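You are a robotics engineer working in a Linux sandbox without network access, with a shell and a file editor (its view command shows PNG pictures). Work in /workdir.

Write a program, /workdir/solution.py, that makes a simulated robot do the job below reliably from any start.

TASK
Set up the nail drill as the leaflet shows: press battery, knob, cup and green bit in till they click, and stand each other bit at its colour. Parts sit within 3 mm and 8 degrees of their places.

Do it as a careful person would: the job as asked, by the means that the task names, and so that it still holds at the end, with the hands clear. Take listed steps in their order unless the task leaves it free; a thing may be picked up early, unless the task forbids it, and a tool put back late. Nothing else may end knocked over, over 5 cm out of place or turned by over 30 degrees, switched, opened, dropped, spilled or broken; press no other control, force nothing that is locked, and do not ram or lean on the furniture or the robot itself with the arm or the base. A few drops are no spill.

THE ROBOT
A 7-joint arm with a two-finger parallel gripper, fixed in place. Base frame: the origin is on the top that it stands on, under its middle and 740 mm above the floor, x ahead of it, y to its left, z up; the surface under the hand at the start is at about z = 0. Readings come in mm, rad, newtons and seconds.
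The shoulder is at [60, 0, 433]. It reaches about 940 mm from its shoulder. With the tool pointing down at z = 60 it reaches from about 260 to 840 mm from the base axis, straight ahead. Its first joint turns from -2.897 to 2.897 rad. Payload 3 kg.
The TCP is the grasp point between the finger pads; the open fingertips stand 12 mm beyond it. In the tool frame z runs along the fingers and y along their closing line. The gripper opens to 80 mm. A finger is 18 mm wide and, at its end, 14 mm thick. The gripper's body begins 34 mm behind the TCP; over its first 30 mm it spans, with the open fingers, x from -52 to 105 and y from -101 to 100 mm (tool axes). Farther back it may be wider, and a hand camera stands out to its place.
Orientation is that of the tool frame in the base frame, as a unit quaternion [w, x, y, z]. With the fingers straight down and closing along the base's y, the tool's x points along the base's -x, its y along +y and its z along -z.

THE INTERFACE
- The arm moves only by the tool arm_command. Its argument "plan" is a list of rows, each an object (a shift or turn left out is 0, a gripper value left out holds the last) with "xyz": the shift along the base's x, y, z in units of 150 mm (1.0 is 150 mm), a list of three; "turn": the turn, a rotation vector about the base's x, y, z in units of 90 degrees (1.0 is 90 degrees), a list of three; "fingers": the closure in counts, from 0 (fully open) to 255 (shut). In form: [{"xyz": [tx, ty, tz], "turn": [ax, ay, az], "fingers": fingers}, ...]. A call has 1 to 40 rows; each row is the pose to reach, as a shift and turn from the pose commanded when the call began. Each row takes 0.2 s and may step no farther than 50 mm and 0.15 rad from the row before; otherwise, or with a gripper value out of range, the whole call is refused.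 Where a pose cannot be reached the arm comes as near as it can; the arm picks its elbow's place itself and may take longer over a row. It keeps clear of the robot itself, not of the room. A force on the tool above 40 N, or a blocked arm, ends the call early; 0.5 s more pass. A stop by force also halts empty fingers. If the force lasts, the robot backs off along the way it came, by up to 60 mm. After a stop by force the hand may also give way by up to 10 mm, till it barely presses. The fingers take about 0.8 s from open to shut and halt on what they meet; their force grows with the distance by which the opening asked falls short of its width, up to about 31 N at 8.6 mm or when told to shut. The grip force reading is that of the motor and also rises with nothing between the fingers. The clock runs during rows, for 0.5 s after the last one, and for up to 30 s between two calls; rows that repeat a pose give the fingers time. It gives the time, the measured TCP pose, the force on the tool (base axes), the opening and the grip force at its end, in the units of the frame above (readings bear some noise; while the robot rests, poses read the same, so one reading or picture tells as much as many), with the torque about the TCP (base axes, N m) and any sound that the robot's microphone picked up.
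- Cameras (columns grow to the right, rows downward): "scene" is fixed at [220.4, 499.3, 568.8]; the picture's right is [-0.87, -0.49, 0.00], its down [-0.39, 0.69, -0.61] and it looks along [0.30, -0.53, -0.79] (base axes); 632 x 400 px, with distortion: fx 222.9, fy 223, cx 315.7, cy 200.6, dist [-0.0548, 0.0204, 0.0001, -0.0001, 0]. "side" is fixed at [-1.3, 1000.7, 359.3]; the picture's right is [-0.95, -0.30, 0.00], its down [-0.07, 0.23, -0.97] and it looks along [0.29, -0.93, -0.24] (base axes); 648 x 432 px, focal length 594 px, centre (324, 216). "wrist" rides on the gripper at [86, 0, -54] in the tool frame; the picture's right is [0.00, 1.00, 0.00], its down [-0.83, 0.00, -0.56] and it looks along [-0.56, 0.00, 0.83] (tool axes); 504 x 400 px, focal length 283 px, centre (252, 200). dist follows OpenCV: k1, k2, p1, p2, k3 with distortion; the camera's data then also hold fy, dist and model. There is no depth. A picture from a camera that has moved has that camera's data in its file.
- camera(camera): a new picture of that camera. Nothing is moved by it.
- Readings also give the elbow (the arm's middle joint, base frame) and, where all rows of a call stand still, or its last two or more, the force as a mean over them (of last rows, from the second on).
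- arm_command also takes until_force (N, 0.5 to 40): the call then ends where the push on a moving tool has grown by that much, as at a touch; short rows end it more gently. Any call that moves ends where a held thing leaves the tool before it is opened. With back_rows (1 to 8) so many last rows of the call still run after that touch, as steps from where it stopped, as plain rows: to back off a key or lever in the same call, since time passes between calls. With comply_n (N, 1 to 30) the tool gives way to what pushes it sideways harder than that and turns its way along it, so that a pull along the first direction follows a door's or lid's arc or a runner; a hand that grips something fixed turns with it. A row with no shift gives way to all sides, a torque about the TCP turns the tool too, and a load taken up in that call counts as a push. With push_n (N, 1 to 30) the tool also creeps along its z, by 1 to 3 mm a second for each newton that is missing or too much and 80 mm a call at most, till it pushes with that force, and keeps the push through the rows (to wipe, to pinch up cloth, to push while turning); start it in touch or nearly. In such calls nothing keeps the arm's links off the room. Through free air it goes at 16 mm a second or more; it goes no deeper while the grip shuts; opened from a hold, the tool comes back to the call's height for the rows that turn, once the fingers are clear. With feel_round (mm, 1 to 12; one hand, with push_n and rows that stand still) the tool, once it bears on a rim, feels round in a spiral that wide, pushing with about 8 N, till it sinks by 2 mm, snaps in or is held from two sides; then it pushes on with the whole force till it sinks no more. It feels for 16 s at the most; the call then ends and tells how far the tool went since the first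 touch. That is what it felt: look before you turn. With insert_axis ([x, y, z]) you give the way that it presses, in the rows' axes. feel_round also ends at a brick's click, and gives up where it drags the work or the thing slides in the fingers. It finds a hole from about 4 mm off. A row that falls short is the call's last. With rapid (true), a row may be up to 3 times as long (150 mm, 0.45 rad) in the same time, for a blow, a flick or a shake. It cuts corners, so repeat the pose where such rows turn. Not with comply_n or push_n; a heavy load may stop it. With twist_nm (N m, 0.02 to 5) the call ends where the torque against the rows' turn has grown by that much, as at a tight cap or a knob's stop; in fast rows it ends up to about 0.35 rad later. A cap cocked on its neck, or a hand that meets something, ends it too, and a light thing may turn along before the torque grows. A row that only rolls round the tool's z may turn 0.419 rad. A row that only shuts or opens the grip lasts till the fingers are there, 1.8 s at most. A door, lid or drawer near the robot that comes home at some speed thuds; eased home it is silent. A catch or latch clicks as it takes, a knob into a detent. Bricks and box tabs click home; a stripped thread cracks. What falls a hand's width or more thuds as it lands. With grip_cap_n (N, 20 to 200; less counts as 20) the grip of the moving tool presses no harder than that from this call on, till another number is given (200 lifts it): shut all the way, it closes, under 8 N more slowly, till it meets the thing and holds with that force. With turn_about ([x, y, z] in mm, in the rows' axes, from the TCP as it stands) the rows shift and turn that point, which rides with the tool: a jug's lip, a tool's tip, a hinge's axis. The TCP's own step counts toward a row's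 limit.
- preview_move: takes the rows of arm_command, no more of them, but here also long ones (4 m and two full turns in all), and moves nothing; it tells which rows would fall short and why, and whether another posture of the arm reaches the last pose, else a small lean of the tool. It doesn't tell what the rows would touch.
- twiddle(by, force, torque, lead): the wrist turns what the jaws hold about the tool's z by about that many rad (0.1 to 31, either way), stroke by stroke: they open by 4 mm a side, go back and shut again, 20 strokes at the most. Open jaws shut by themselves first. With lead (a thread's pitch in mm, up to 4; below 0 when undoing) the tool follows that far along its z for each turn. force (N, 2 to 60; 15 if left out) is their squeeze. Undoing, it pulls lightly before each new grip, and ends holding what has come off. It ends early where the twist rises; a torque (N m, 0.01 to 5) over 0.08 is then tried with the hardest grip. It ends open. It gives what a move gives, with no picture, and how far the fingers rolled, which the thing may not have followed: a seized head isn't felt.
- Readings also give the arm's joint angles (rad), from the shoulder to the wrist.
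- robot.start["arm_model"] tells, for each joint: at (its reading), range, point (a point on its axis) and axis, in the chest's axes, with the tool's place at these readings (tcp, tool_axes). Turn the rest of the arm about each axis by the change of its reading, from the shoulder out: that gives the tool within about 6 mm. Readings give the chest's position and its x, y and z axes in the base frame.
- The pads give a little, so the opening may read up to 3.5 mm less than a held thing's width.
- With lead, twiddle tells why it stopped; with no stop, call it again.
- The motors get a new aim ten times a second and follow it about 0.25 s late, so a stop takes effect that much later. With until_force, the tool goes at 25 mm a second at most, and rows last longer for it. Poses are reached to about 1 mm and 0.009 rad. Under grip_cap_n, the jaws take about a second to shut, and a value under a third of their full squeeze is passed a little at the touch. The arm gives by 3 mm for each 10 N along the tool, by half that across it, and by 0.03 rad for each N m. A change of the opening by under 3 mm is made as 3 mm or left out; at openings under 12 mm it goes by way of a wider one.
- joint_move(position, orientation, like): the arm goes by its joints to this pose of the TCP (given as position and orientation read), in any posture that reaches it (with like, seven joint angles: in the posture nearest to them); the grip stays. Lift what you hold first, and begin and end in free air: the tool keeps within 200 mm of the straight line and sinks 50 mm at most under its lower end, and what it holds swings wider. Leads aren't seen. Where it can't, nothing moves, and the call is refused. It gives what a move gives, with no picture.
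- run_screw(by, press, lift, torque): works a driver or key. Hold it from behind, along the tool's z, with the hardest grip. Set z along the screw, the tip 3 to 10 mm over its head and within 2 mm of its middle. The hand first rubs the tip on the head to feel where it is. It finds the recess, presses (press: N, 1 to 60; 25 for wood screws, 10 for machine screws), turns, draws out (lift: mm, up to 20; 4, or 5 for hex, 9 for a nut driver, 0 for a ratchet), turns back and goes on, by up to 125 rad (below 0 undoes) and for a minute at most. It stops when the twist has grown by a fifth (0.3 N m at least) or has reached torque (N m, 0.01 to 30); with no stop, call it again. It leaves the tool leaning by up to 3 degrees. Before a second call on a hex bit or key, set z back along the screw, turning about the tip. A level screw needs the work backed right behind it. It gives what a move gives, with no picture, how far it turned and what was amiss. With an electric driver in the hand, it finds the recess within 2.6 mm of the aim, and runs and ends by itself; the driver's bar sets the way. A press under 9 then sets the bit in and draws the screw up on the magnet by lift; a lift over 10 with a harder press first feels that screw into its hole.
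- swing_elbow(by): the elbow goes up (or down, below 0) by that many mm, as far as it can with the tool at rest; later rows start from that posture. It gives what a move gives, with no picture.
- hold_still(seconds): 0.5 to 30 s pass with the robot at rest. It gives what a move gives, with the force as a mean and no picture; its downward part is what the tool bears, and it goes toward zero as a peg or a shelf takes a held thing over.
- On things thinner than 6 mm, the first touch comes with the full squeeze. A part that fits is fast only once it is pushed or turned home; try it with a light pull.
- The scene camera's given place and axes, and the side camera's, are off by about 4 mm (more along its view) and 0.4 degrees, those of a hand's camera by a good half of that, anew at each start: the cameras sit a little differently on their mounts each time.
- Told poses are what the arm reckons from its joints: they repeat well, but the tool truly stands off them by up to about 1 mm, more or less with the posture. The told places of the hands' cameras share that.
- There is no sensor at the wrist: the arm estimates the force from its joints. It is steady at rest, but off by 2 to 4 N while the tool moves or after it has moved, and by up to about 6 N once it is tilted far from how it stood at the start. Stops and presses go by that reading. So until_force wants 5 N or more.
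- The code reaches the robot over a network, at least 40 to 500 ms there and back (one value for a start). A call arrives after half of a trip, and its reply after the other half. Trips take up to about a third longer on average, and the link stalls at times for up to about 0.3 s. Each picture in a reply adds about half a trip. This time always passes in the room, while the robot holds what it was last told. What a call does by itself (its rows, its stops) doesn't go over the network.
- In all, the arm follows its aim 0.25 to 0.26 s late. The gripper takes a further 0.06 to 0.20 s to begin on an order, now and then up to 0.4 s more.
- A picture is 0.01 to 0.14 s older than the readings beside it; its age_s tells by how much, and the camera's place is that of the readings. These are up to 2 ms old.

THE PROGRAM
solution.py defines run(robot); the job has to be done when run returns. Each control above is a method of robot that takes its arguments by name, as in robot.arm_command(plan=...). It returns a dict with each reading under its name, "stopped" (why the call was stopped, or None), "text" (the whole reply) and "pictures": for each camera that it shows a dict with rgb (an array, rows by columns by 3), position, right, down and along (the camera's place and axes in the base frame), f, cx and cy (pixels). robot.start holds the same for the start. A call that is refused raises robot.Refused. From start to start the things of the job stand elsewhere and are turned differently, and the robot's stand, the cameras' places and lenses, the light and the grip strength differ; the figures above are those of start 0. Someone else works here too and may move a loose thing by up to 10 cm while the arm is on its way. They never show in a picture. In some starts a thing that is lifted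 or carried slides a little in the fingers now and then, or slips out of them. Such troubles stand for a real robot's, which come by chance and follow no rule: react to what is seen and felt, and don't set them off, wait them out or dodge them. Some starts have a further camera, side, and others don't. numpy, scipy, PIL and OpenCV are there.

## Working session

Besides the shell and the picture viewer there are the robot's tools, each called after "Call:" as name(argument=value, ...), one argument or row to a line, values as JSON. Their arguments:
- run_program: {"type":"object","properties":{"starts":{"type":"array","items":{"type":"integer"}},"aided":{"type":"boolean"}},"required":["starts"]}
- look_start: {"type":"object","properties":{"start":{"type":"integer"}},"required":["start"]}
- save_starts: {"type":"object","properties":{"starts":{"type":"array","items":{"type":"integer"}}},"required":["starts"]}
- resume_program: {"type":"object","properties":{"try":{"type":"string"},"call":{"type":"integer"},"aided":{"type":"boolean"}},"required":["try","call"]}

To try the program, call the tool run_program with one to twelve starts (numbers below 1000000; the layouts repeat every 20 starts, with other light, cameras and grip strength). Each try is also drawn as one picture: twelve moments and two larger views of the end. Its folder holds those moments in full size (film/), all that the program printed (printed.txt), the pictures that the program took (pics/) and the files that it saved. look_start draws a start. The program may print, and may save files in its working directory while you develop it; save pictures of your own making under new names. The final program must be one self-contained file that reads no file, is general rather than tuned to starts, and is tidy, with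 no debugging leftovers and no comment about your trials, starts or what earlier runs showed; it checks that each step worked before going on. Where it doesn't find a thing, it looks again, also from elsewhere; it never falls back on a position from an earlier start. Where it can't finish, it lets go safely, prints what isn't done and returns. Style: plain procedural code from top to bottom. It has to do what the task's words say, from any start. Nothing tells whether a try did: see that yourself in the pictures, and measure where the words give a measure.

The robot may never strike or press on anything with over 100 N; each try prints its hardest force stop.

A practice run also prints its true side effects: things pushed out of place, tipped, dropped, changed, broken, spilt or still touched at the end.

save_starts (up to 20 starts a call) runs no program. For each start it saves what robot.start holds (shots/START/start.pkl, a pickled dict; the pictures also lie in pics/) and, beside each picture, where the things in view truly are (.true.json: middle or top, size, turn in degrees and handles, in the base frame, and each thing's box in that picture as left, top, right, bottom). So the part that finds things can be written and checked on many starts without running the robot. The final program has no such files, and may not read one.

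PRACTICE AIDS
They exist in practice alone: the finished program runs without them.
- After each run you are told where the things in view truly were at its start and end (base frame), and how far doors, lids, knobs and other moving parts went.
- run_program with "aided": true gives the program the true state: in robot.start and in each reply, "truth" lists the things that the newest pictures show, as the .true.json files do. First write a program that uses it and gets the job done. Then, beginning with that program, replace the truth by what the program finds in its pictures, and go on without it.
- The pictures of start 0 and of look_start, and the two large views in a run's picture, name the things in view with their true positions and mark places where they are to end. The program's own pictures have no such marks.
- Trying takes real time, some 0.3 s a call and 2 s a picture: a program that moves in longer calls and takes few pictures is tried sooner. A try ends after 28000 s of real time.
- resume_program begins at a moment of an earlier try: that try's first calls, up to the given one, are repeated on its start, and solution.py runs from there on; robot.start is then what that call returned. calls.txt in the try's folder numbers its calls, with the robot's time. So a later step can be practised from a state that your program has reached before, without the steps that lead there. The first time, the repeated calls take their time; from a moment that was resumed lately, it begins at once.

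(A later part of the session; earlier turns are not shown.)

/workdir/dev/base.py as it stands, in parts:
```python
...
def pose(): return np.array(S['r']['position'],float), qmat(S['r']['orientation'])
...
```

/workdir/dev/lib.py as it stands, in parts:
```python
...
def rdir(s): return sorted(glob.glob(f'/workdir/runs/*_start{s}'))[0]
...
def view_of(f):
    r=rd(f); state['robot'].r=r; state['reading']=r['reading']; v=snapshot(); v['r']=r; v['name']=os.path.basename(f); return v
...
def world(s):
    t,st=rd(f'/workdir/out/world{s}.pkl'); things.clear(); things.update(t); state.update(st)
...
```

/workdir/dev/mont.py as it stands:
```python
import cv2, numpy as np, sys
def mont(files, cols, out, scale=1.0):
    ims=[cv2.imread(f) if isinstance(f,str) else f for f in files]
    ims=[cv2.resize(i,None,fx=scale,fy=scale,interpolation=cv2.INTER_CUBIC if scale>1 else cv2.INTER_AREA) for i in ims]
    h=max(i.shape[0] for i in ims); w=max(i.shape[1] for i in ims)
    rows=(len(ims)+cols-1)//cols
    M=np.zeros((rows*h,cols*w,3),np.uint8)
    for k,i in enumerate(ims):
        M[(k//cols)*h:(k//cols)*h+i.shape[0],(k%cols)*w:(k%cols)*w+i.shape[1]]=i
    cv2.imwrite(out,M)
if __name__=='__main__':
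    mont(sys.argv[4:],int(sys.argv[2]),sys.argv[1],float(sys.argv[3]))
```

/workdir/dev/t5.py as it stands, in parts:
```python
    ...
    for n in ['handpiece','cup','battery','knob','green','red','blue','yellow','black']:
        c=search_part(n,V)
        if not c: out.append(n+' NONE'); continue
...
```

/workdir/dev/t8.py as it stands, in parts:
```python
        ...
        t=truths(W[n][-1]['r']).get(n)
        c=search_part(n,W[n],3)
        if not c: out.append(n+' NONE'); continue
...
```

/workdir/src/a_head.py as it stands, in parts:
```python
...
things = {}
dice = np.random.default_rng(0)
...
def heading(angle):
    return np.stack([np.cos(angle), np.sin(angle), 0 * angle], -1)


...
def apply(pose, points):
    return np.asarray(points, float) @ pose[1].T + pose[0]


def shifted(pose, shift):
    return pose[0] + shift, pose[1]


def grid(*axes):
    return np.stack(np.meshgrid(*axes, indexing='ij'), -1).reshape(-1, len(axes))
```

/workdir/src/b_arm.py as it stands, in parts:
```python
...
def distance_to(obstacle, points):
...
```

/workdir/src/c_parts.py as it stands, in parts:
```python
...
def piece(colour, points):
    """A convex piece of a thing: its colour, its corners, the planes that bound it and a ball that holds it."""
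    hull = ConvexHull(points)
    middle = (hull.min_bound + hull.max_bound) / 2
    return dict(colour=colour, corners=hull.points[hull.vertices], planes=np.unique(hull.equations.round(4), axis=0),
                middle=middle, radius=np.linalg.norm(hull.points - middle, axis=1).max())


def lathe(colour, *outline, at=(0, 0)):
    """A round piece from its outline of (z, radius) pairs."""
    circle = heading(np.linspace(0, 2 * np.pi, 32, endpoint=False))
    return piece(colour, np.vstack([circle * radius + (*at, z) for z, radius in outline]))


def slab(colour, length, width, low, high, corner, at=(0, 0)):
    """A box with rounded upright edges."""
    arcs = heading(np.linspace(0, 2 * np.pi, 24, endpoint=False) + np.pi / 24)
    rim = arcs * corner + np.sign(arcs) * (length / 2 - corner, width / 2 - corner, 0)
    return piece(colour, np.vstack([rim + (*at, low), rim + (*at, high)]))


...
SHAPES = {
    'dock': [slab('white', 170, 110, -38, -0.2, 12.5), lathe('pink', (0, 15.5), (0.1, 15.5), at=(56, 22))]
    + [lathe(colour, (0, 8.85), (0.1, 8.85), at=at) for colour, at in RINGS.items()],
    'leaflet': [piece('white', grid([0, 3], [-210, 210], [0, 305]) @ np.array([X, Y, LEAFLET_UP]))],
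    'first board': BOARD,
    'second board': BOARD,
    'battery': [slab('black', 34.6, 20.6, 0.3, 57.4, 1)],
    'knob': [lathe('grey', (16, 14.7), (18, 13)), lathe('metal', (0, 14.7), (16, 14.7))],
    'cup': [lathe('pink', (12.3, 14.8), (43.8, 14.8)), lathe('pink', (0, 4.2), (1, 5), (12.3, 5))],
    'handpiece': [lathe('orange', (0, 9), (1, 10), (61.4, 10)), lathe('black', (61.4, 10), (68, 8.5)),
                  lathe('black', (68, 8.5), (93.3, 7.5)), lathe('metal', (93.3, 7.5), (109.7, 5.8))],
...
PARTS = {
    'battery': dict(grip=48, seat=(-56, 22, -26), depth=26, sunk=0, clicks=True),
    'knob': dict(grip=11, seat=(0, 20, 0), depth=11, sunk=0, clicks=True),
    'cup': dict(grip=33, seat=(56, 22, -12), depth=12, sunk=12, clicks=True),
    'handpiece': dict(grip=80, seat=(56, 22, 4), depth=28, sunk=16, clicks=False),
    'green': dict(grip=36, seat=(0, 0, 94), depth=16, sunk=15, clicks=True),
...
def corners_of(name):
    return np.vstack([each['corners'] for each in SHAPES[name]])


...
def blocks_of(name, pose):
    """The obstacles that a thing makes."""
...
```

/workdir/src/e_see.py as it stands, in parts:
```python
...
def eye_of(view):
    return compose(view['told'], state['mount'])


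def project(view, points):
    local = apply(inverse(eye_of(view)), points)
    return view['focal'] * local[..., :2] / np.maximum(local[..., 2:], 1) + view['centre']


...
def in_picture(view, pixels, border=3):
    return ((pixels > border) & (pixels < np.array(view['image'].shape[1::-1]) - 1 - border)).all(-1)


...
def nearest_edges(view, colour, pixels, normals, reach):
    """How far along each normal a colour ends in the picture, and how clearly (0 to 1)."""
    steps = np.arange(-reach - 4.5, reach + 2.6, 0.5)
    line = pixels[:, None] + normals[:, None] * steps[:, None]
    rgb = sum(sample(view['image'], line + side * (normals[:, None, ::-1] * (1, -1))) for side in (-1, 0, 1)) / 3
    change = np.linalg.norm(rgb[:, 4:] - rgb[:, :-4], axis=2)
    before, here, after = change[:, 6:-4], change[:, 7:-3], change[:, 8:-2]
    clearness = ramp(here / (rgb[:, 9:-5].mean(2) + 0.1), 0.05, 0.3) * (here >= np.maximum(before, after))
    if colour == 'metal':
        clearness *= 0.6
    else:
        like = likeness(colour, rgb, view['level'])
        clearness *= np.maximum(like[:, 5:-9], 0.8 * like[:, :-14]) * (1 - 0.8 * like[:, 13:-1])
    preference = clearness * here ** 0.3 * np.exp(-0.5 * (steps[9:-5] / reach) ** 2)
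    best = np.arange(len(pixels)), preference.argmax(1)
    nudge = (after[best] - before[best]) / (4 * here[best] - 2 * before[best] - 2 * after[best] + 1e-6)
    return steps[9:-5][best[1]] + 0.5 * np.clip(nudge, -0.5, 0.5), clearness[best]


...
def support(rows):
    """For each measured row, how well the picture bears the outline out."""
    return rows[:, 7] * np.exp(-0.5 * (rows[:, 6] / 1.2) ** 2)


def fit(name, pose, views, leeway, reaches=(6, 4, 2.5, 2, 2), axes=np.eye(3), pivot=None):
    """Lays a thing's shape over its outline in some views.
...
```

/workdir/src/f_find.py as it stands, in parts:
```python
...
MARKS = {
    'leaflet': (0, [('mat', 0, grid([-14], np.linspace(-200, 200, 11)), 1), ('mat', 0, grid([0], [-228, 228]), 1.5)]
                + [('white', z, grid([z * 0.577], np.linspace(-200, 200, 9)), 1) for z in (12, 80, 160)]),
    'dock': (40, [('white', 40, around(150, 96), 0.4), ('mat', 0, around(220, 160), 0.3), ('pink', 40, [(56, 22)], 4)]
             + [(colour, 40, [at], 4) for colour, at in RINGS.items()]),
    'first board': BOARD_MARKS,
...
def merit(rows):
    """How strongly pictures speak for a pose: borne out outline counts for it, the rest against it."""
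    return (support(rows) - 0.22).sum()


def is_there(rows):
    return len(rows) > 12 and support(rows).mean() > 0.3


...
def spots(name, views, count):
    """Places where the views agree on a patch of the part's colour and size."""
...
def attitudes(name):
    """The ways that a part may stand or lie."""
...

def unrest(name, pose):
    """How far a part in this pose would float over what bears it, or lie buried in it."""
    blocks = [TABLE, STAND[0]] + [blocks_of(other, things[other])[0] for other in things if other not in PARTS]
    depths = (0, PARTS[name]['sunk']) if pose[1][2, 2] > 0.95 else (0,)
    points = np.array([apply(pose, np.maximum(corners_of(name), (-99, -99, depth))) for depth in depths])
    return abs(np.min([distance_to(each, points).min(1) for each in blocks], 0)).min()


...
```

```bash
cd /workdir; python - <<'EOF'
p='src/c_parts.py'; s=open(p).read()
s=s.replace("""    'battery': [slab('black', 34.6, 20.6, 0.3, 57.4, 1)],
""","""    'battery': [slab('black', 34.6, 20.6, 0.3, 57.4, 1)]
    + [piece('pink', grid([-16, 16], [10.3 * side, 10.4 * side], [48.5, 54.5])) for side in (1, -1)],
""")
s=s.replace("""lathe('pink', (0, 4.2), (1, 5), (12.3, 5))],
""","""lathe('pink', (0, 4.2), (1, 5), (12.3, 5)),
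            lathe('hollow', (43.8, 10.5), (43.9, 10.5))],
""")
open(p,'w').write(s)
p='src/e_see.py'; s=open(p).read()
s=s.replace("    if colour == 'metal':\n","    if colour in ('metal', 'hollow'):\n")
open(p,'w').write(s)
p='src/f_find.py'; s=open(p).read()
old=s[s.index("def unrest"):]
new='''def floating(name, pose):
    """How far a part in this pose would float over what bears it: in a board's hole if it can, and out of it."""
    corners, ground = apply(pose, corners_of(name)), 0
    for other in ('dock', 'first board', 'second board'):
        top = things[other][0][2]
        over = distance_to(blocks_of(other, things[other])[0], corners * (1, 1, 0) + Z * top / 2) < -3
        ground = np.maximum(ground, top * over)
    height = (corners[:, 2] - ground).min()
    in_hole = pose[1][2, 2] > 0.95 and ground.max() == MARKS['first board'][0]
    return np.array([height + PARTS[name]['sunk'] * in_hole, height])


def search_part(name, views, count=4, guesses=()):
    """The poses of a part that the views speak for, the likeliest first, each with its merit."""
    def worth(found):
        return merit(found[1]) / (1 + (abs(floating(name, found[0])).min() / (0.03 * distance)) ** 2)

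    main, candidates = SHAPES[name][0], []
    groups = [[(spot - rotation @ main['middle'], rotation) for rotation in attitudes(name)]
              for spot in spots(name, views, count)]
    groups = [[shifted(pose, -Z * floating(name, pose)[0]) for pose in group] for group in groups]
    for group in [[guess] for guess in guesses] + groups:
        spot = apply(group[0], main['middle'])
        near = [view for view in views if in_picture(view, project(view, spot))]
        if not near:
            continue
        distance = np.mean([np.linalg.norm(eye_of(view)[0] - spot) for view in near])
        coarse = np.clip((1600 + 60 * main['radius']) / distance, 5, 18)
        tried = [fit(name, pose, near, (8, 8, 3, 10, 10, 15), (coarse, 0.6 * coarse)) for pose in group]
        tried = [fit(name, pose, near, (5, 5, 5, 15, 15, 15), (6, 4, 2, 2)) for pose, _ in sorted(tried, key=worth)[-6:]]
        best = max(tried, key=worth)
        if is_there(best[1]) and abs(floating(name, best[0])).min() < 0.04 * distance:
            candidates.append((worth(best) * support(best[1]).mean(), best[0]))
    return sorted(candidates, key=lambda each: -each[0])
'''
s=s.replace(old,new)
open(p,'w').write(s)
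EOF
sed -i 's/c=search_part(n,W\[n\],3)/c=[p for _,p in search_part(n,W[n],3)]/' dev/t8.py; sed -i 's/c=search_part(n,V)/c=[p for _,p in search_part(n,V)]/' dev/t5.py
(python dev/t8.py 100 101 110 114 103 107 > out/a.txt &  python dev/t8.py 109 112 115 116 117 119 > out/b.txt; wait); cat out/a.txt out/b.txt | sed 's/ ([^)]*)//g'; (python dev/t5.py 100 101 110 114 103 107 > out/a.txt &  python dev/t5.py 109 112 115 116 117 119 > out/b.txt; wait); cat out/a.txt out/b.txt | grep hand
```

```text
100 24 handpiece NONE | cup 0.9/90:90/0.79/165 | batt 3.5/7:0/0.46/76 | knob 1.0/1:0/0.55/103 | gree 17.3/178:0/0.44/36 | red 11.0/30:3/0.45/30 | blue 9.8/176:0/0.54/38 | yell 16.9/42:3/0.35/24 | blac 14.4/62:0/0.41/26
101 21 handpiece NONE | cup 11.4/178:0/0.71/107 | batt 1.6/1:0/0.63/173 | knob 0.7/1:0/0.53/94 | gree 16.3/177:0/0.47/37 | red 14.0/7:3/0.38/21 | blue 1.5/100:101/0.77/107 | yell 18.4/171:3/0.32/14 | black NONE
110 20 hand 11.8/3:0/0.31/28 | cup 12.5/177:0/0.66/97 | batt 1.5/0:0/0.57/150 | knob 179.7/28:0/0.30/6 | gree 15.2/173:0/0.47/31 | red NONE | blue 3.3/10:30/0.68/18 | yell 16.5/176:3/0.30/11 | blac 11.6/51:0/0.52/41
114 18 handpiece NONE | cup 11.4/178:0/0.72/110 | batt 2.0/1:0/0.60/161 | knob 1.3/1:0/0.49/86 | gree 15.1/6:0/0.50/30 | red 10.2/29:3/0.49/33 | blue 0.6/103:101/0.73/97 | yell 15.2/6:3/0.31/13 | blac 1.6/82:82/0.60/66
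103 21 handpiece NONE | cup 0.8/107:108/0.82/168 | batt 1.8/0:0/0.67/180 | knob 0.9/1:0/0.55/109 | gree 7.5/50:0/0.36/19 | red 10.6/32:3/0.48/33 | blue NONE | yell 14.3/5:3/0.38/21 | black NONE
107 23 hand 10.6/4:0/0.32/34 | cup 1.8/90:90/0.76/157 | batt 1.7/0:0/0.76/226 | knob 1.3/2:0/0.59/122 | gree 17.8/173:0/0.45/32 | red 14.4/10:3/0.39/21 | blue 16.2/6:0/0.36/16 | yell 11.2/46:3/0.38/26 | blac 0.9/84:82/0.71/91
109 23 handpiece NONE | cup 1.7/69:70/0.73/150 | batt 1.8/1:0/0.70/192 | knob 1.8/1:0/0.55/107 | gree 16.6/177:0/0.48/38 | red 13.2/6:3/0.39/23 | blue 5.1/40:0/0.56/32 | yell 19.9/170:3/0.36/20 | blac 1.1/83:82/0.60/65
112 24 handpiece NONE | cup 1.5/106:106/0.67/122 | batt 1.0/1:0/0.68/184 | knob 1.5/1:0/0.49/82 | gree 16.2/177:0/0.49/37 | red 13.7/45:3/0.43/22 | blue 12.6/5:0/0.44/23 | yellow NONE | black NONE
115 21 handpiece NONE | cup 1.3/90:90/0.80/145 | batt 1.7/4:0/0.51/112 | knob 0.7/3:0/0.60/123 | gree 16.9/178:0/0.45/34 | red 8.1/90:3/0.30/14 | blue NONE | yell 12.0/3:3/0.36/17 | black NONE
116 18 handpiece NONE | cup 11.4/179:0/0.73/120 | batt 1.8/1:0/0.67/179 | knob 1.9/2:0/0.56/119 | gree 10.8/11:0/0.41/19 | red 15.5/6:3/0.38/19 | blue NONE | yell 17.2/12:3/0.33/16 | blac 1.5/82:82/0.72/90
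117 22 handpiece NONE | cup 11.3/179:0/0.69/98 | batt 1.8/0:0/0.73/202 | knob 1.0/1:0/0.53/91 | gree 16.3/174:0/0.46/30 | red 17.1/4:3/0.30/10 | blue 0.9/102:101/0.73/100 | yell 19.4/169:3/0.31/12 | blac 1.4/85:82/0.58/63
119 19 handpiece NONE | cup 12.0/178:0/0.59/82 | batt 1.2/0:0/0.78/218 | knob 2.0/0:0/0.60/101 | gree 15.6/173:0/0.48/36 | red 11.3/1:3/0.42/24 | blue 1.0/30:30/0.85/70 | yellow NONE | blac 10.1/47:0/0.46/31
    23.8 hand 3/3:0/0.64/1 cup 14/82:90/0.70/2 batt 3/1:0/0.48/1 knob 2/5:0/0.64/4 gree 13/179:0/0.67/3 red 25/173:3/0.59/4 blue 7/177:0/0.72/3 yell 17/177:3/0.66/4 blac 22/174:0/0.73/4
    21.3 hand 13/4:0/0.43/2 cup 11/175:0/0.53/2 batt 3/1:0/0.52/2 knob 1/5:0/0.70/4 gree 12/179:0/0.70/2 red 2/2:3/0.93/3 blue 2/102:101/0.79/4 yell 19/114:3/0.50/4 blac 23/171:0/0.71/4
    15.6 hand 3/1:0/0.60/1 cup 4/3:0/0.47/1 batt 2/1:0/0.55/1 knob 4/6:0/0.64/4 gree 15/6:0/0.78/2 red 1/5:3/0.82/3 blue 2/30:30/0.62/3 yell 8/3:3/0.72/4 blac 22/151:0/0.62/4
    19.8 hand 1/0:0/0.67/2 cup 2/2:0/0.51/2 batt 3/1:0/0.63/1 knob 1/4:0/0.66/4 gree 12/179:0/0.63/2 red 10/30:3/0.61/3 blue 3/98:101/0.70/3 yell 11/140:3/0.47/3 blac 1/92:82/0.68/4
    19.2 hand 1/0:0/0.76/2 cup 1/109:108/0.86/3 batt 2/1:0/0.77/1 knob 3/5:0/0.71/4 gree 14/176:0/0.73/3 red 2/3:3/0.85/4 blue 10/172:0/0.76/2 yell 24/176:3/0.63/4 blac 24/174:0/0.71/4
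    20.5 hand 1/3:0/0.63/2 cup 2/93:90/0.87/2 batt 2/1:0/0.52/1 knob 2/6:0/0.70/4 gree 13/178:0/0.70/4 red 2/4:3/0.95/4 blue 6/179:0/0.70/4 yell 20/179:3/0.65/4 blac 2/84:82/0.72/4
    20.3 hand 14/3:0/0.46/2 cup 4/57:70/0.63/2 batt 0/1:0/0.64/3 knob 1/3:0/0.69/3 gree 14/177:0/0.63/2 red 1/2:3/0.92/3 blue 10/177:0/0.74/2 yell 17/171:3/0.71/4 blac 1/83:82/0.71/4
    21.1 hand 4/1:0/0.65/1 cup 7/68:106/0.59/3 batt 5/1:0/0.58/1 knob 5/2:0/0.66/3 gree 16/178:0/0.60/4 red 2/4:3/0.83/4 blue 3/1:0/0.99/3 yell 2/0:3/0.80/3 blac 13/58:0/0.58/4
    21.1 hand 3/23:0/0.36/1 cup 4/85:90/0.70/2 batt 13/76:0/0.33/1 knob 3/6:0/0.74/4 gree 13/178:0/0.63/3 red 8/31:3/0.55/4 blue 10/171:0/0.66/3 yell 20/176:3/0.68/4 blac 316/82:0/0.53/4
    21.1 hand 2/1:0/0.61/2 cup 10/174:0/0.63/2 batt 3/1:0/0.54/2 knob 2/6:0/0.65/3 gree 12/170:0/0.69/2 red 3/2:3/0.97/3 blue 8/174:0/0.78/2 yell 21/179:3/0.58/4 blac 3/82:82/0.76/4
    20.5 hand 1/2:0/0.60/1 cup 1/3:0/0.47/2 batt 1/2:0/0.56/1 knob 4/19:0/0.65/3 gree 16/178:0/0.60/3 red 2/2:3/0.81/3 blue 1/99:101/0.66/4 yell 2/3:3/0.77/4 blac 2/87:82/0.61/4
    17.4 hand 1/0:0/0.61/2 cup 12/173:0/0.61/2 batt 2/0:0/0.53/1 knob 3/8:0/0.68/3 gree 18/5:0/0.66/2 red 11/38:3/0.81/3 blue 6/84:30/0.52/2 yell 16/8:3/0.74/3 blac 8/40:0/0.89/4
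```

```bash
cd /workdir; sed -i "s/ground.max() == MARKS\['first board'\]\[0\]/0 < ground.max() < 30/" src/f_find.py
(python dev/t8.py 100 101 110 114 103 107 > out/a.txt &  python dev/t8.py 109 112 115 116 117 119 > out/b.txt; wait); cat out/a.txt out/b.txt | sed 's/ ([^)]*)//g'; (python dev/t5.py 100 101 110 114 103 107 > out/a.txt &  python dev/t5.py 109 112 115 116 117 119 > out/b.txt; wait); cat out/a.txt out/b.txt | grep hand
```

```text
100 20 hand 0.8/0:0/0.63/117 | cup 0.9/90:90/0.79/165 | batt 3.5/7:0/0.46/76 | knob 1.0/1:0/0.55/103 | gree 1.1/0:0/0.96/67 | red 0.8/3:3/0.95/64 | blue 0.6/0:0/0.99/64 | yell 0.9/3:3/0.92/65 | blac 1.2/2:0/0.94/59
101 20 hand 0.6/0:0/0.66/127 | cup 1.7/0:0/0.62/129 | batt 1.6/1:0/0.63/173 | knob 0.7/1:0/0.53/94 | gree 1.4/0:0/0.94/62 | red 1.3/2:3/0.91/64 | blue 1.5/100:101/0.77/107 | yell 1.0/2:3/0.94/68 | blac 1.4/2:0/0.92/62
110 18 hand 0.9/0:0/0.55/93 | cup 1.1/0:0/0.58/120 | batt 1.5/0:0/0.57/150 | knob 179.7/28:0/0.30/6 | gree 1.1/1:0/0.91/51 | red 1.0/2:3/0.93/58 | blue 4.3/31:30/0.75/33 | yell 1.8/5:3/0.78/52 | blac 0.7/1:0/0.90/61
114 19 hand 1.3/0:0/0.63/121 | cup 1.8/0:0/0.62/132 | batt 2.0/1:0/0.60/161 | knob 1.3/1:0/0.49/86 | gree 1.3/0:0/0.94/59 | red 1.3/3:3/0.94/63 | blue 0.6/103:101/0.73/97 | yell 1.8/2:3/0.90/66 | blac 1.6/82:82/0.60/66
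103 20 hand 0.5/0:0/0.70/159 | cup 0.8/107:108/0.82/168 | batt 1.8/0:0/0.67/180 | knob 0.9/1:0/0.55/109 | gree 1.4/0:0/0.98/60 | red 0.6/2:3/0.94/64 | blue 0.9/0:0/0.99/60 | yell 0.8/2:3/0.94/73 | blac 0.4/1:0/0.94/67
107 26 hand 1.1/0:0/0.61/114 | cup 1.8/90:90/0.76/157 | batt 1.7/0:0/0.76/226 | knob 1.3/2:0/0.59/122 | gree 1.1/0:0/0.96/60 | red 0.8/3:3/0.91/63 | blue 1.0/0:0/0.97/67 | yell 2.0/1:3/0.95/65 | blac 0.9/84:82/0.71/91
109 19 hand 1.4/0:0/0.63/125 | cup 1.7/69:70/0.73/150 | batt 1.8/1:0/0.70/192 | knob 1.8/1:0/0.55/107 | gree 1.0/1:0/0.93/61 | red 0.9/3:3/0.89/68 | blue 0.3/0:0/0.97/63 | yell 0.8/3:3/0.84/59 | blac 1.1/83:82/0.60/65
112 22 hand 0.5/0:0/0.59/116 | cup 1.5/106:106/0.67/122 | batt 1.0/1:0/0.68/184 | knob 1.5/1:0/0.49/82 | gree 1.2/2:0/0.93/56 | red 0.7/3:3/0.89/59 | blue 0.8/2:0/0.85/55 | yell 1.7/2:3/0.79/55 | blac 0.6/2:0/0.94/63
115 20 hand 0.6/0:0/0.70/157 | cup 1.3/90:90/0.80/145 | batt 1.7/4:0/0.51/112 | knob 0.7/3:0/0.60/123 | gree 1.9/0:0/0.92/60 | red 1.1/3:3/0.93/65 | blue 3.8/0:0/1.00/62 | yell 1.8/3:3/0.90/67 | blac 1.1/4:0/0.85/58
116 18 hand 1.3/0:0/0.64/135 | cup 1.4/0:0/0.64/153 | batt 1.8/1:0/0.67/179 | knob 1.9/2:0/0.56/119 | gree 1.2/0:0/0.94/62 | red 1.1/3:3/0.96/60 | blue NONE | yell 1.2/2:3/0.93/76 | blac 1.5/82:82/0.72/90
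117 17 hand 0.8/0:0/0.59/100 | cup 1.2/1:0/0.63/131 | batt 1.8/0:0/0.73/202 | knob 1.0/1:0/0.53/91 | gree 1.2/1:0/0.94/54 | red 1.2/2:3/0.90/62 | blue 0.9/102:101/0.73/100 | yell 1.6/3:3/0.85/54 | blac 1.4/85:82/0.58/63
119 21 hand 0.4/0:0/0.65/125 | cup 1.2/1:0/0.54/104 | batt 1.2/0:0/0.78/218 | knob 2.0/0:0/0.60/101 | gree 1.3/1:0/0.92/57 | red 0.9/3:3/0.88/61 | blue 0.8/30:30/0.87/71 | yell 0.9/3:3/0.88/79 | blac 0.6/1:0/0.92/61
    29.9 hand 3/2:0/0.65/1 cup 14/82:90/0.70/2 batt 3/1:0/0.48/1 knob 2/5:0/0.64/4 gree 3/1:0/0.96/3 red 3/3:3/0.94/4 blue 3/1:0/0.99/3 yell 4/3:3/0.94/4 blac 4/13:0/0.96/4
    28.2 hand 2/1:0/0.68/2 cup 5/12:0/0.54/2 batt 3/1:0/0.52/2 knob 1/5:0/0.70/4 gree 3/3:0/0.97/2 red 2/2:3/0.93/3 blue 2/102:101/0.79/4 yell 2/4:3/0.87/4 blac 2/5:0/0.95/4
    18.8 hand 3/2:0/0.61/1 cup 4/3:0/0.47/1 batt 2/1:0/0.55/1 knob 4/6:0/0.64/4 gree 1/1:0/0.84/2 red 1/2:3/0.86/3 blue 2/31:30/0.62/3 yell 4/4:3/0.78/3 blac 2/5:0/0.95/4
    30.8 hand 1/0:0/0.67/2 cup 2/2:0/0.51/2 batt 3/1:0/0.63/1 knob 1/4:0/0.66/4 gree 3/2:0/0.95/2 red 2/4:3/0.91/3 blue 3/98:101/0.70/3 yell 1/1:3/0.91/3 blac 1/92:82/0.68/4
    28.2 hand 1/1:0/0.76/2 cup 1/109:108/0.86/3 batt 2/1:0/0.77/1 knob 3/5:0/0.71/4 gree 1/1:0/0.95/3 red 2/3:3/0.90/4 blue 1/1:0/0.98/2 yell 2/3:3/0.93/4 blac 2/3:0/0.94/4
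    25.0 hand 2/0:0/0.67/2 cup 2/93:90/0.87/2 batt 2/1:0/0.52/1 knob 2/6:0/0.70/4 gree 4/1:0/0.94/4 red 3/4:3/0.95/4 blue 3/1:0/0.99/4 yell 4/2:3/0.94/4 blac 2/84:82/0.72/4
    25.5 hand 0/1:0/0.69/2 cup 5/70:70/0.70/2 batt 0/1:0/0.64/3 knob 1/3:0/0.69/3 gree 2/1:0/0.96/2 red 1/3:3/0.94/3 blue 1/3:0/1.00/2 yell 4/3:3/0.94/4 blac 1/83:82/0.71/4
    24.3 hand 3/1:0/0.65/1 cup 7/68:106/0.59/3 batt 5/1:0/0.58/1 knob 5/2:0/0.66/3 gree 1/2:0/0.88/4 red 3/2:3/0.74/4 blue 3/1:0/0.99/3 yell 2/1:3/0.80/3 blac 2/3:0/0.93/4
    30.9 hand 5/1:0/0.60/1 cup 4/85:90/0.70/2 batt 13/76:0/0.33/1 knob 3/6:0/0.74/4 gree 5/3:0/0.89/3 red 5/4:3/0.79/4 blue 4/2:0/0.89/3 yell 6/1:3/0.93/4 blac 5/7:0/0.81/4
    23.4 hand 2/1:0/0.62/2 cup 4/2:0/0.59/2 batt 3/1:0/0.54/2 knob 2/6:0/0.65/3 gree 4/2:0/0.96/2 red 3/2:3/0.96/3 blue 2/2:0/0.99/2 yell 3/6:3/0.90/4 blac 3/82:82/0.76/4
    27.5 hand 1/3:0/0.59/1 cup 1/3:0/0.47/1 batt 1/2:0/0.56/1 knob 4/19:0/0.65/3 gree 2/3:0/0.90/3 red 2/2:3/0.81/3 blue 1/99:101/0.66/4 yell 2/4:3/0.78/4 blac 2/87:82/0.61/4
    21.5 hand 1/0:0/0.61/2 cup 2/1:0/0.62/2 batt 2/0:0/0.53/1 knob 3/8:0/0.68/3 gree 4/6:0/0.84/2 red 1/3:3/0.94/3 blue 5/32:30/0.79/2 yell 1/1:3/0.88/3 blac 2/3:0/0.89/4
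```

```bash
cd /workdir; cat > dev/t6.py <<'EOF'
exec(open('/workdir/dev/lib.py').read())
import collections
A=collections.defaultdict(list); B=collections.defaultdict(list); t0=time.time(); nv=0
for s in [int(a) for a in sys.argv[1:]]:
    world(s); d=rdir(s)
    for f in sorted(glob.glob(d+'/*[01].pkl')):
        if os.path.basename(f)[0]=='s' or (s==115 and 'dock' in f): continue
        v=view_of(f); nv+=1
        for n in list(things):
            if s==110 and n=='knob': continue
            p,rows=fit(n,things[n],[v],(2,2,.3,1,1,1),(5,3,2))
            if len(rows)<25: continue
            m=support(rows).mean(); A[n].append((m,len(rows),s,v['name']))
            p,rows=fit(n,shifted(things[n],heading(np.array(dice.uniform(0,7)))*dice.uniform(30,90)),[v],(2,2,.3,1,1,1),(5,3,2))
            if len(rows)>=25: B[n].append(support(rows).mean())
for n in A:
    a=sorted(A[n]); print(n,len(a),np.percentile([x[0] for x in a],[2,10,50]),'moved',np.percentile(B[n],[50,75,90]),[(round(x[0],2),)+x[1:] for x in a[:3]])
print((time.time()-t0)/nv)
EOF
(python dev/t6.py 100 101 110 114 103 107 > out/a.txt &  python dev/t6.py 109 112 115 116 117 119 > out/b.txt; wait); cat out/a.txt out/b.txt | sed 's/np.float64//g; s/.pkl//g'
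```

```text
second board 54 [0.54 0.63 0.82] moved [0.   0.01 0.16] [((0.5), 25, 100, 'green1'), ((0.53), 111, 114, 'cup0'), ((0.58), 41, 110, 'cup1')]
handpiece 38 [0.43 0.52 0.68] moved [0.01 0.03 0.05] [((0.4), 220, 114, 'cup1'), ((0.45), 234, 110, 'cup1'), ((0.48), 62, 110, 'knob0')]
battery 42 [0.26 0.41 0.62] moved [0.   0.01 0.07] [((0.26), 168, 110, 'handpiece0'), ((0.26), 177, 114, 'handpiece0'), ((0.3), 163, 101, 'handpiece0')]
knob 36 [0.45 0.48 0.59] moved [0.01 0.02 0.04] [((0.42), 36, 100, 'dock0'), ((0.46), 169, 114, 'knob0'), ((0.47), 129, 114, 'battery0')]
dock 67 [0.53 0.63 0.85] moved [0.01 0.02 0.07] [((0.5), 172, 110, 'yellow1'), ((0.53), 56, 114, 'green0'), ((0.54), 27, 103, 'green0')]
first board 71 [0.58 0.63 0.82] moved [0.   0.01 0.1 ] [((0.44), 26, 110, 'dock0'), ((0.57), 33, 110, 'knob1'), ((0.59), 73, 114, 'blue1')]
green 46 [0.83 0.86 0.94] moved [0.   0.01 0.03] [((0.78), 43, 114, 'blue1'), ((0.84), 37, 101, 'dock1'), ((0.85), 52, 101, 'black1')]
red 41 [0.73 0.85 0.92] moved [0.   0.01 0.07] [((0.64), 30, 110, 'knob1'), ((0.76), 25, 101, 'dock0'), ((0.8), 42, 110, 'green1')]
blue 49 [0.64 0.68 0.82] moved [0.   0.03 0.05] [((0.62), 70, 101, 'red0'), ((0.64), 52, 110, 'red0'), ((0.65), 100, 114, 'black1')]
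black 60 [0.45 0.61 0.87] moved [0.   0.01 0.04] [((0.39), 35, 107, 'battery1'), ((0.44), 49, 107, 'dock1'), ((0.5), 80, 114, 'blue0')]
yellow 44 [0.7  0.75 0.9 ] moved [0. 0. 0.] [((0.64), 37, 110, 'green0'), ((0.71), 57, 110, 'black1'), ((0.72), 42, 110, 'yellow0')]
cup 30 [0.43 0.51 0.69] moved [0.   0.   0.02] [((0.42), 123, 110, 'handpiece0'), ((0.44), 96, 110, 'knob1'), ((0.5), 123, 114, 'handpiece0')]
leaflet 3 [0.41 0.43 0.52] moved [0.03 0.1  0.13] [((0.41), 27, 103, 'cup1'), ((0.52), 27, 107, 'cup1'), ((0.71), 27, 107, 'dock1')]
0.14008391805055762
dock 56 [0.65 0.68 0.86] moved [0.01 0.03 0.06] [((0.47), 203, 117, 'red1'), ((0.65), 147, 109, 'red1'), ((0.66), 176, 112, 'green1')]
second board 53 [0.45 0.57 0.78] moved [0.   0.01 0.27] [((0.41), 59, 117, 'dock0'), ((0.45), 88, 109, 'battery0'), ((0.51), 118, 116, 'dock0')]
battery 44 [0.35 0.45 0.69] moved [0.   0.03 0.06] [((0.34), 244, 112, 'knob0'), ((0.35), 53, 116, 'handpiece1'), ((0.38), 164, 117, 'knob1')]
knob 44 [0.4  0.44 0.55] moved [0.01 0.03 0.04] [((0.36), 74, 117, 'dock0'), ((0.41), 178, 115, 'battery0'), ((0.43), 108, 117, 'battery1')]
blue 44 [0.67 0.73 0.89] moved [0.   0.   0.03] [((0.52), 44, 117, 'green0'), ((0.7), 25, 119, 'yellow0'), ((0.71), 40, 119, 'handpiece1')]
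handpiece 41 [0.31 0.46 0.66] moved [0.01 0.03 0.06] [((0.23), 314, 115, 'knob1'), ((0.34), 197, 109, 'knob1'), ((0.4), 233, 112, 'cup1')]
cup 38 [0.31 0.43 0.64] moved [0.   0.01 0.03] [((0.24), 30, 116, 'battery1'), ((0.34), 27, 117, 'knob0'), ((0.35), 38, 119, 'battery0')]
red 40 [0.79 0.84 0.9 ] moved [0.   0.03 0.07] [((0.72), 33, 117, 'green1'), ((0.81), 27, 112, 'handpiece1'), ((0.82), 28, 119, 'handpiece1')]
black 57 [0.47 0.54 0.83] moved [0.   0.02 0.05] [((0.34), 56, 116, 'red0'), ((0.47), 65, 117, 'dock1'), ((0.49), 29, 117, 'cup1')]
first board 68 [0.5  0.61 0.8 ] moved [0.   0.01 0.19] [((0.39), 49, 117, 'dock1'), ((0.49), 57, 109, 'black1'), ((0.5), 57, 112, 'dock1')]
green 45 [0.78 0.87 0.93] moved [0.   0.   0.01] [((0.65), 29, 117, 'cup1'), ((0.8), 29, 117, 'red1'), ((0.86), 46, 109, 'dock1')]
yellow 46 [0.68 0.77 0.87] moved [0.   0.   0.01] [((0.63), 30, 117, 'green1'), ((0.68), 46, 117, 'red0'), ((0.74), 37, 112, 'yellow0')]
leaflet 4 [0.14 0.25 0.59] moved [0.03 0.04 0.04] [((0.11), 30, 109, 'cup1'), ((0.58), 26, 117, 'cup1'), ((0.6), 48, 115, 'battery1')]
0.1352340400728405
```

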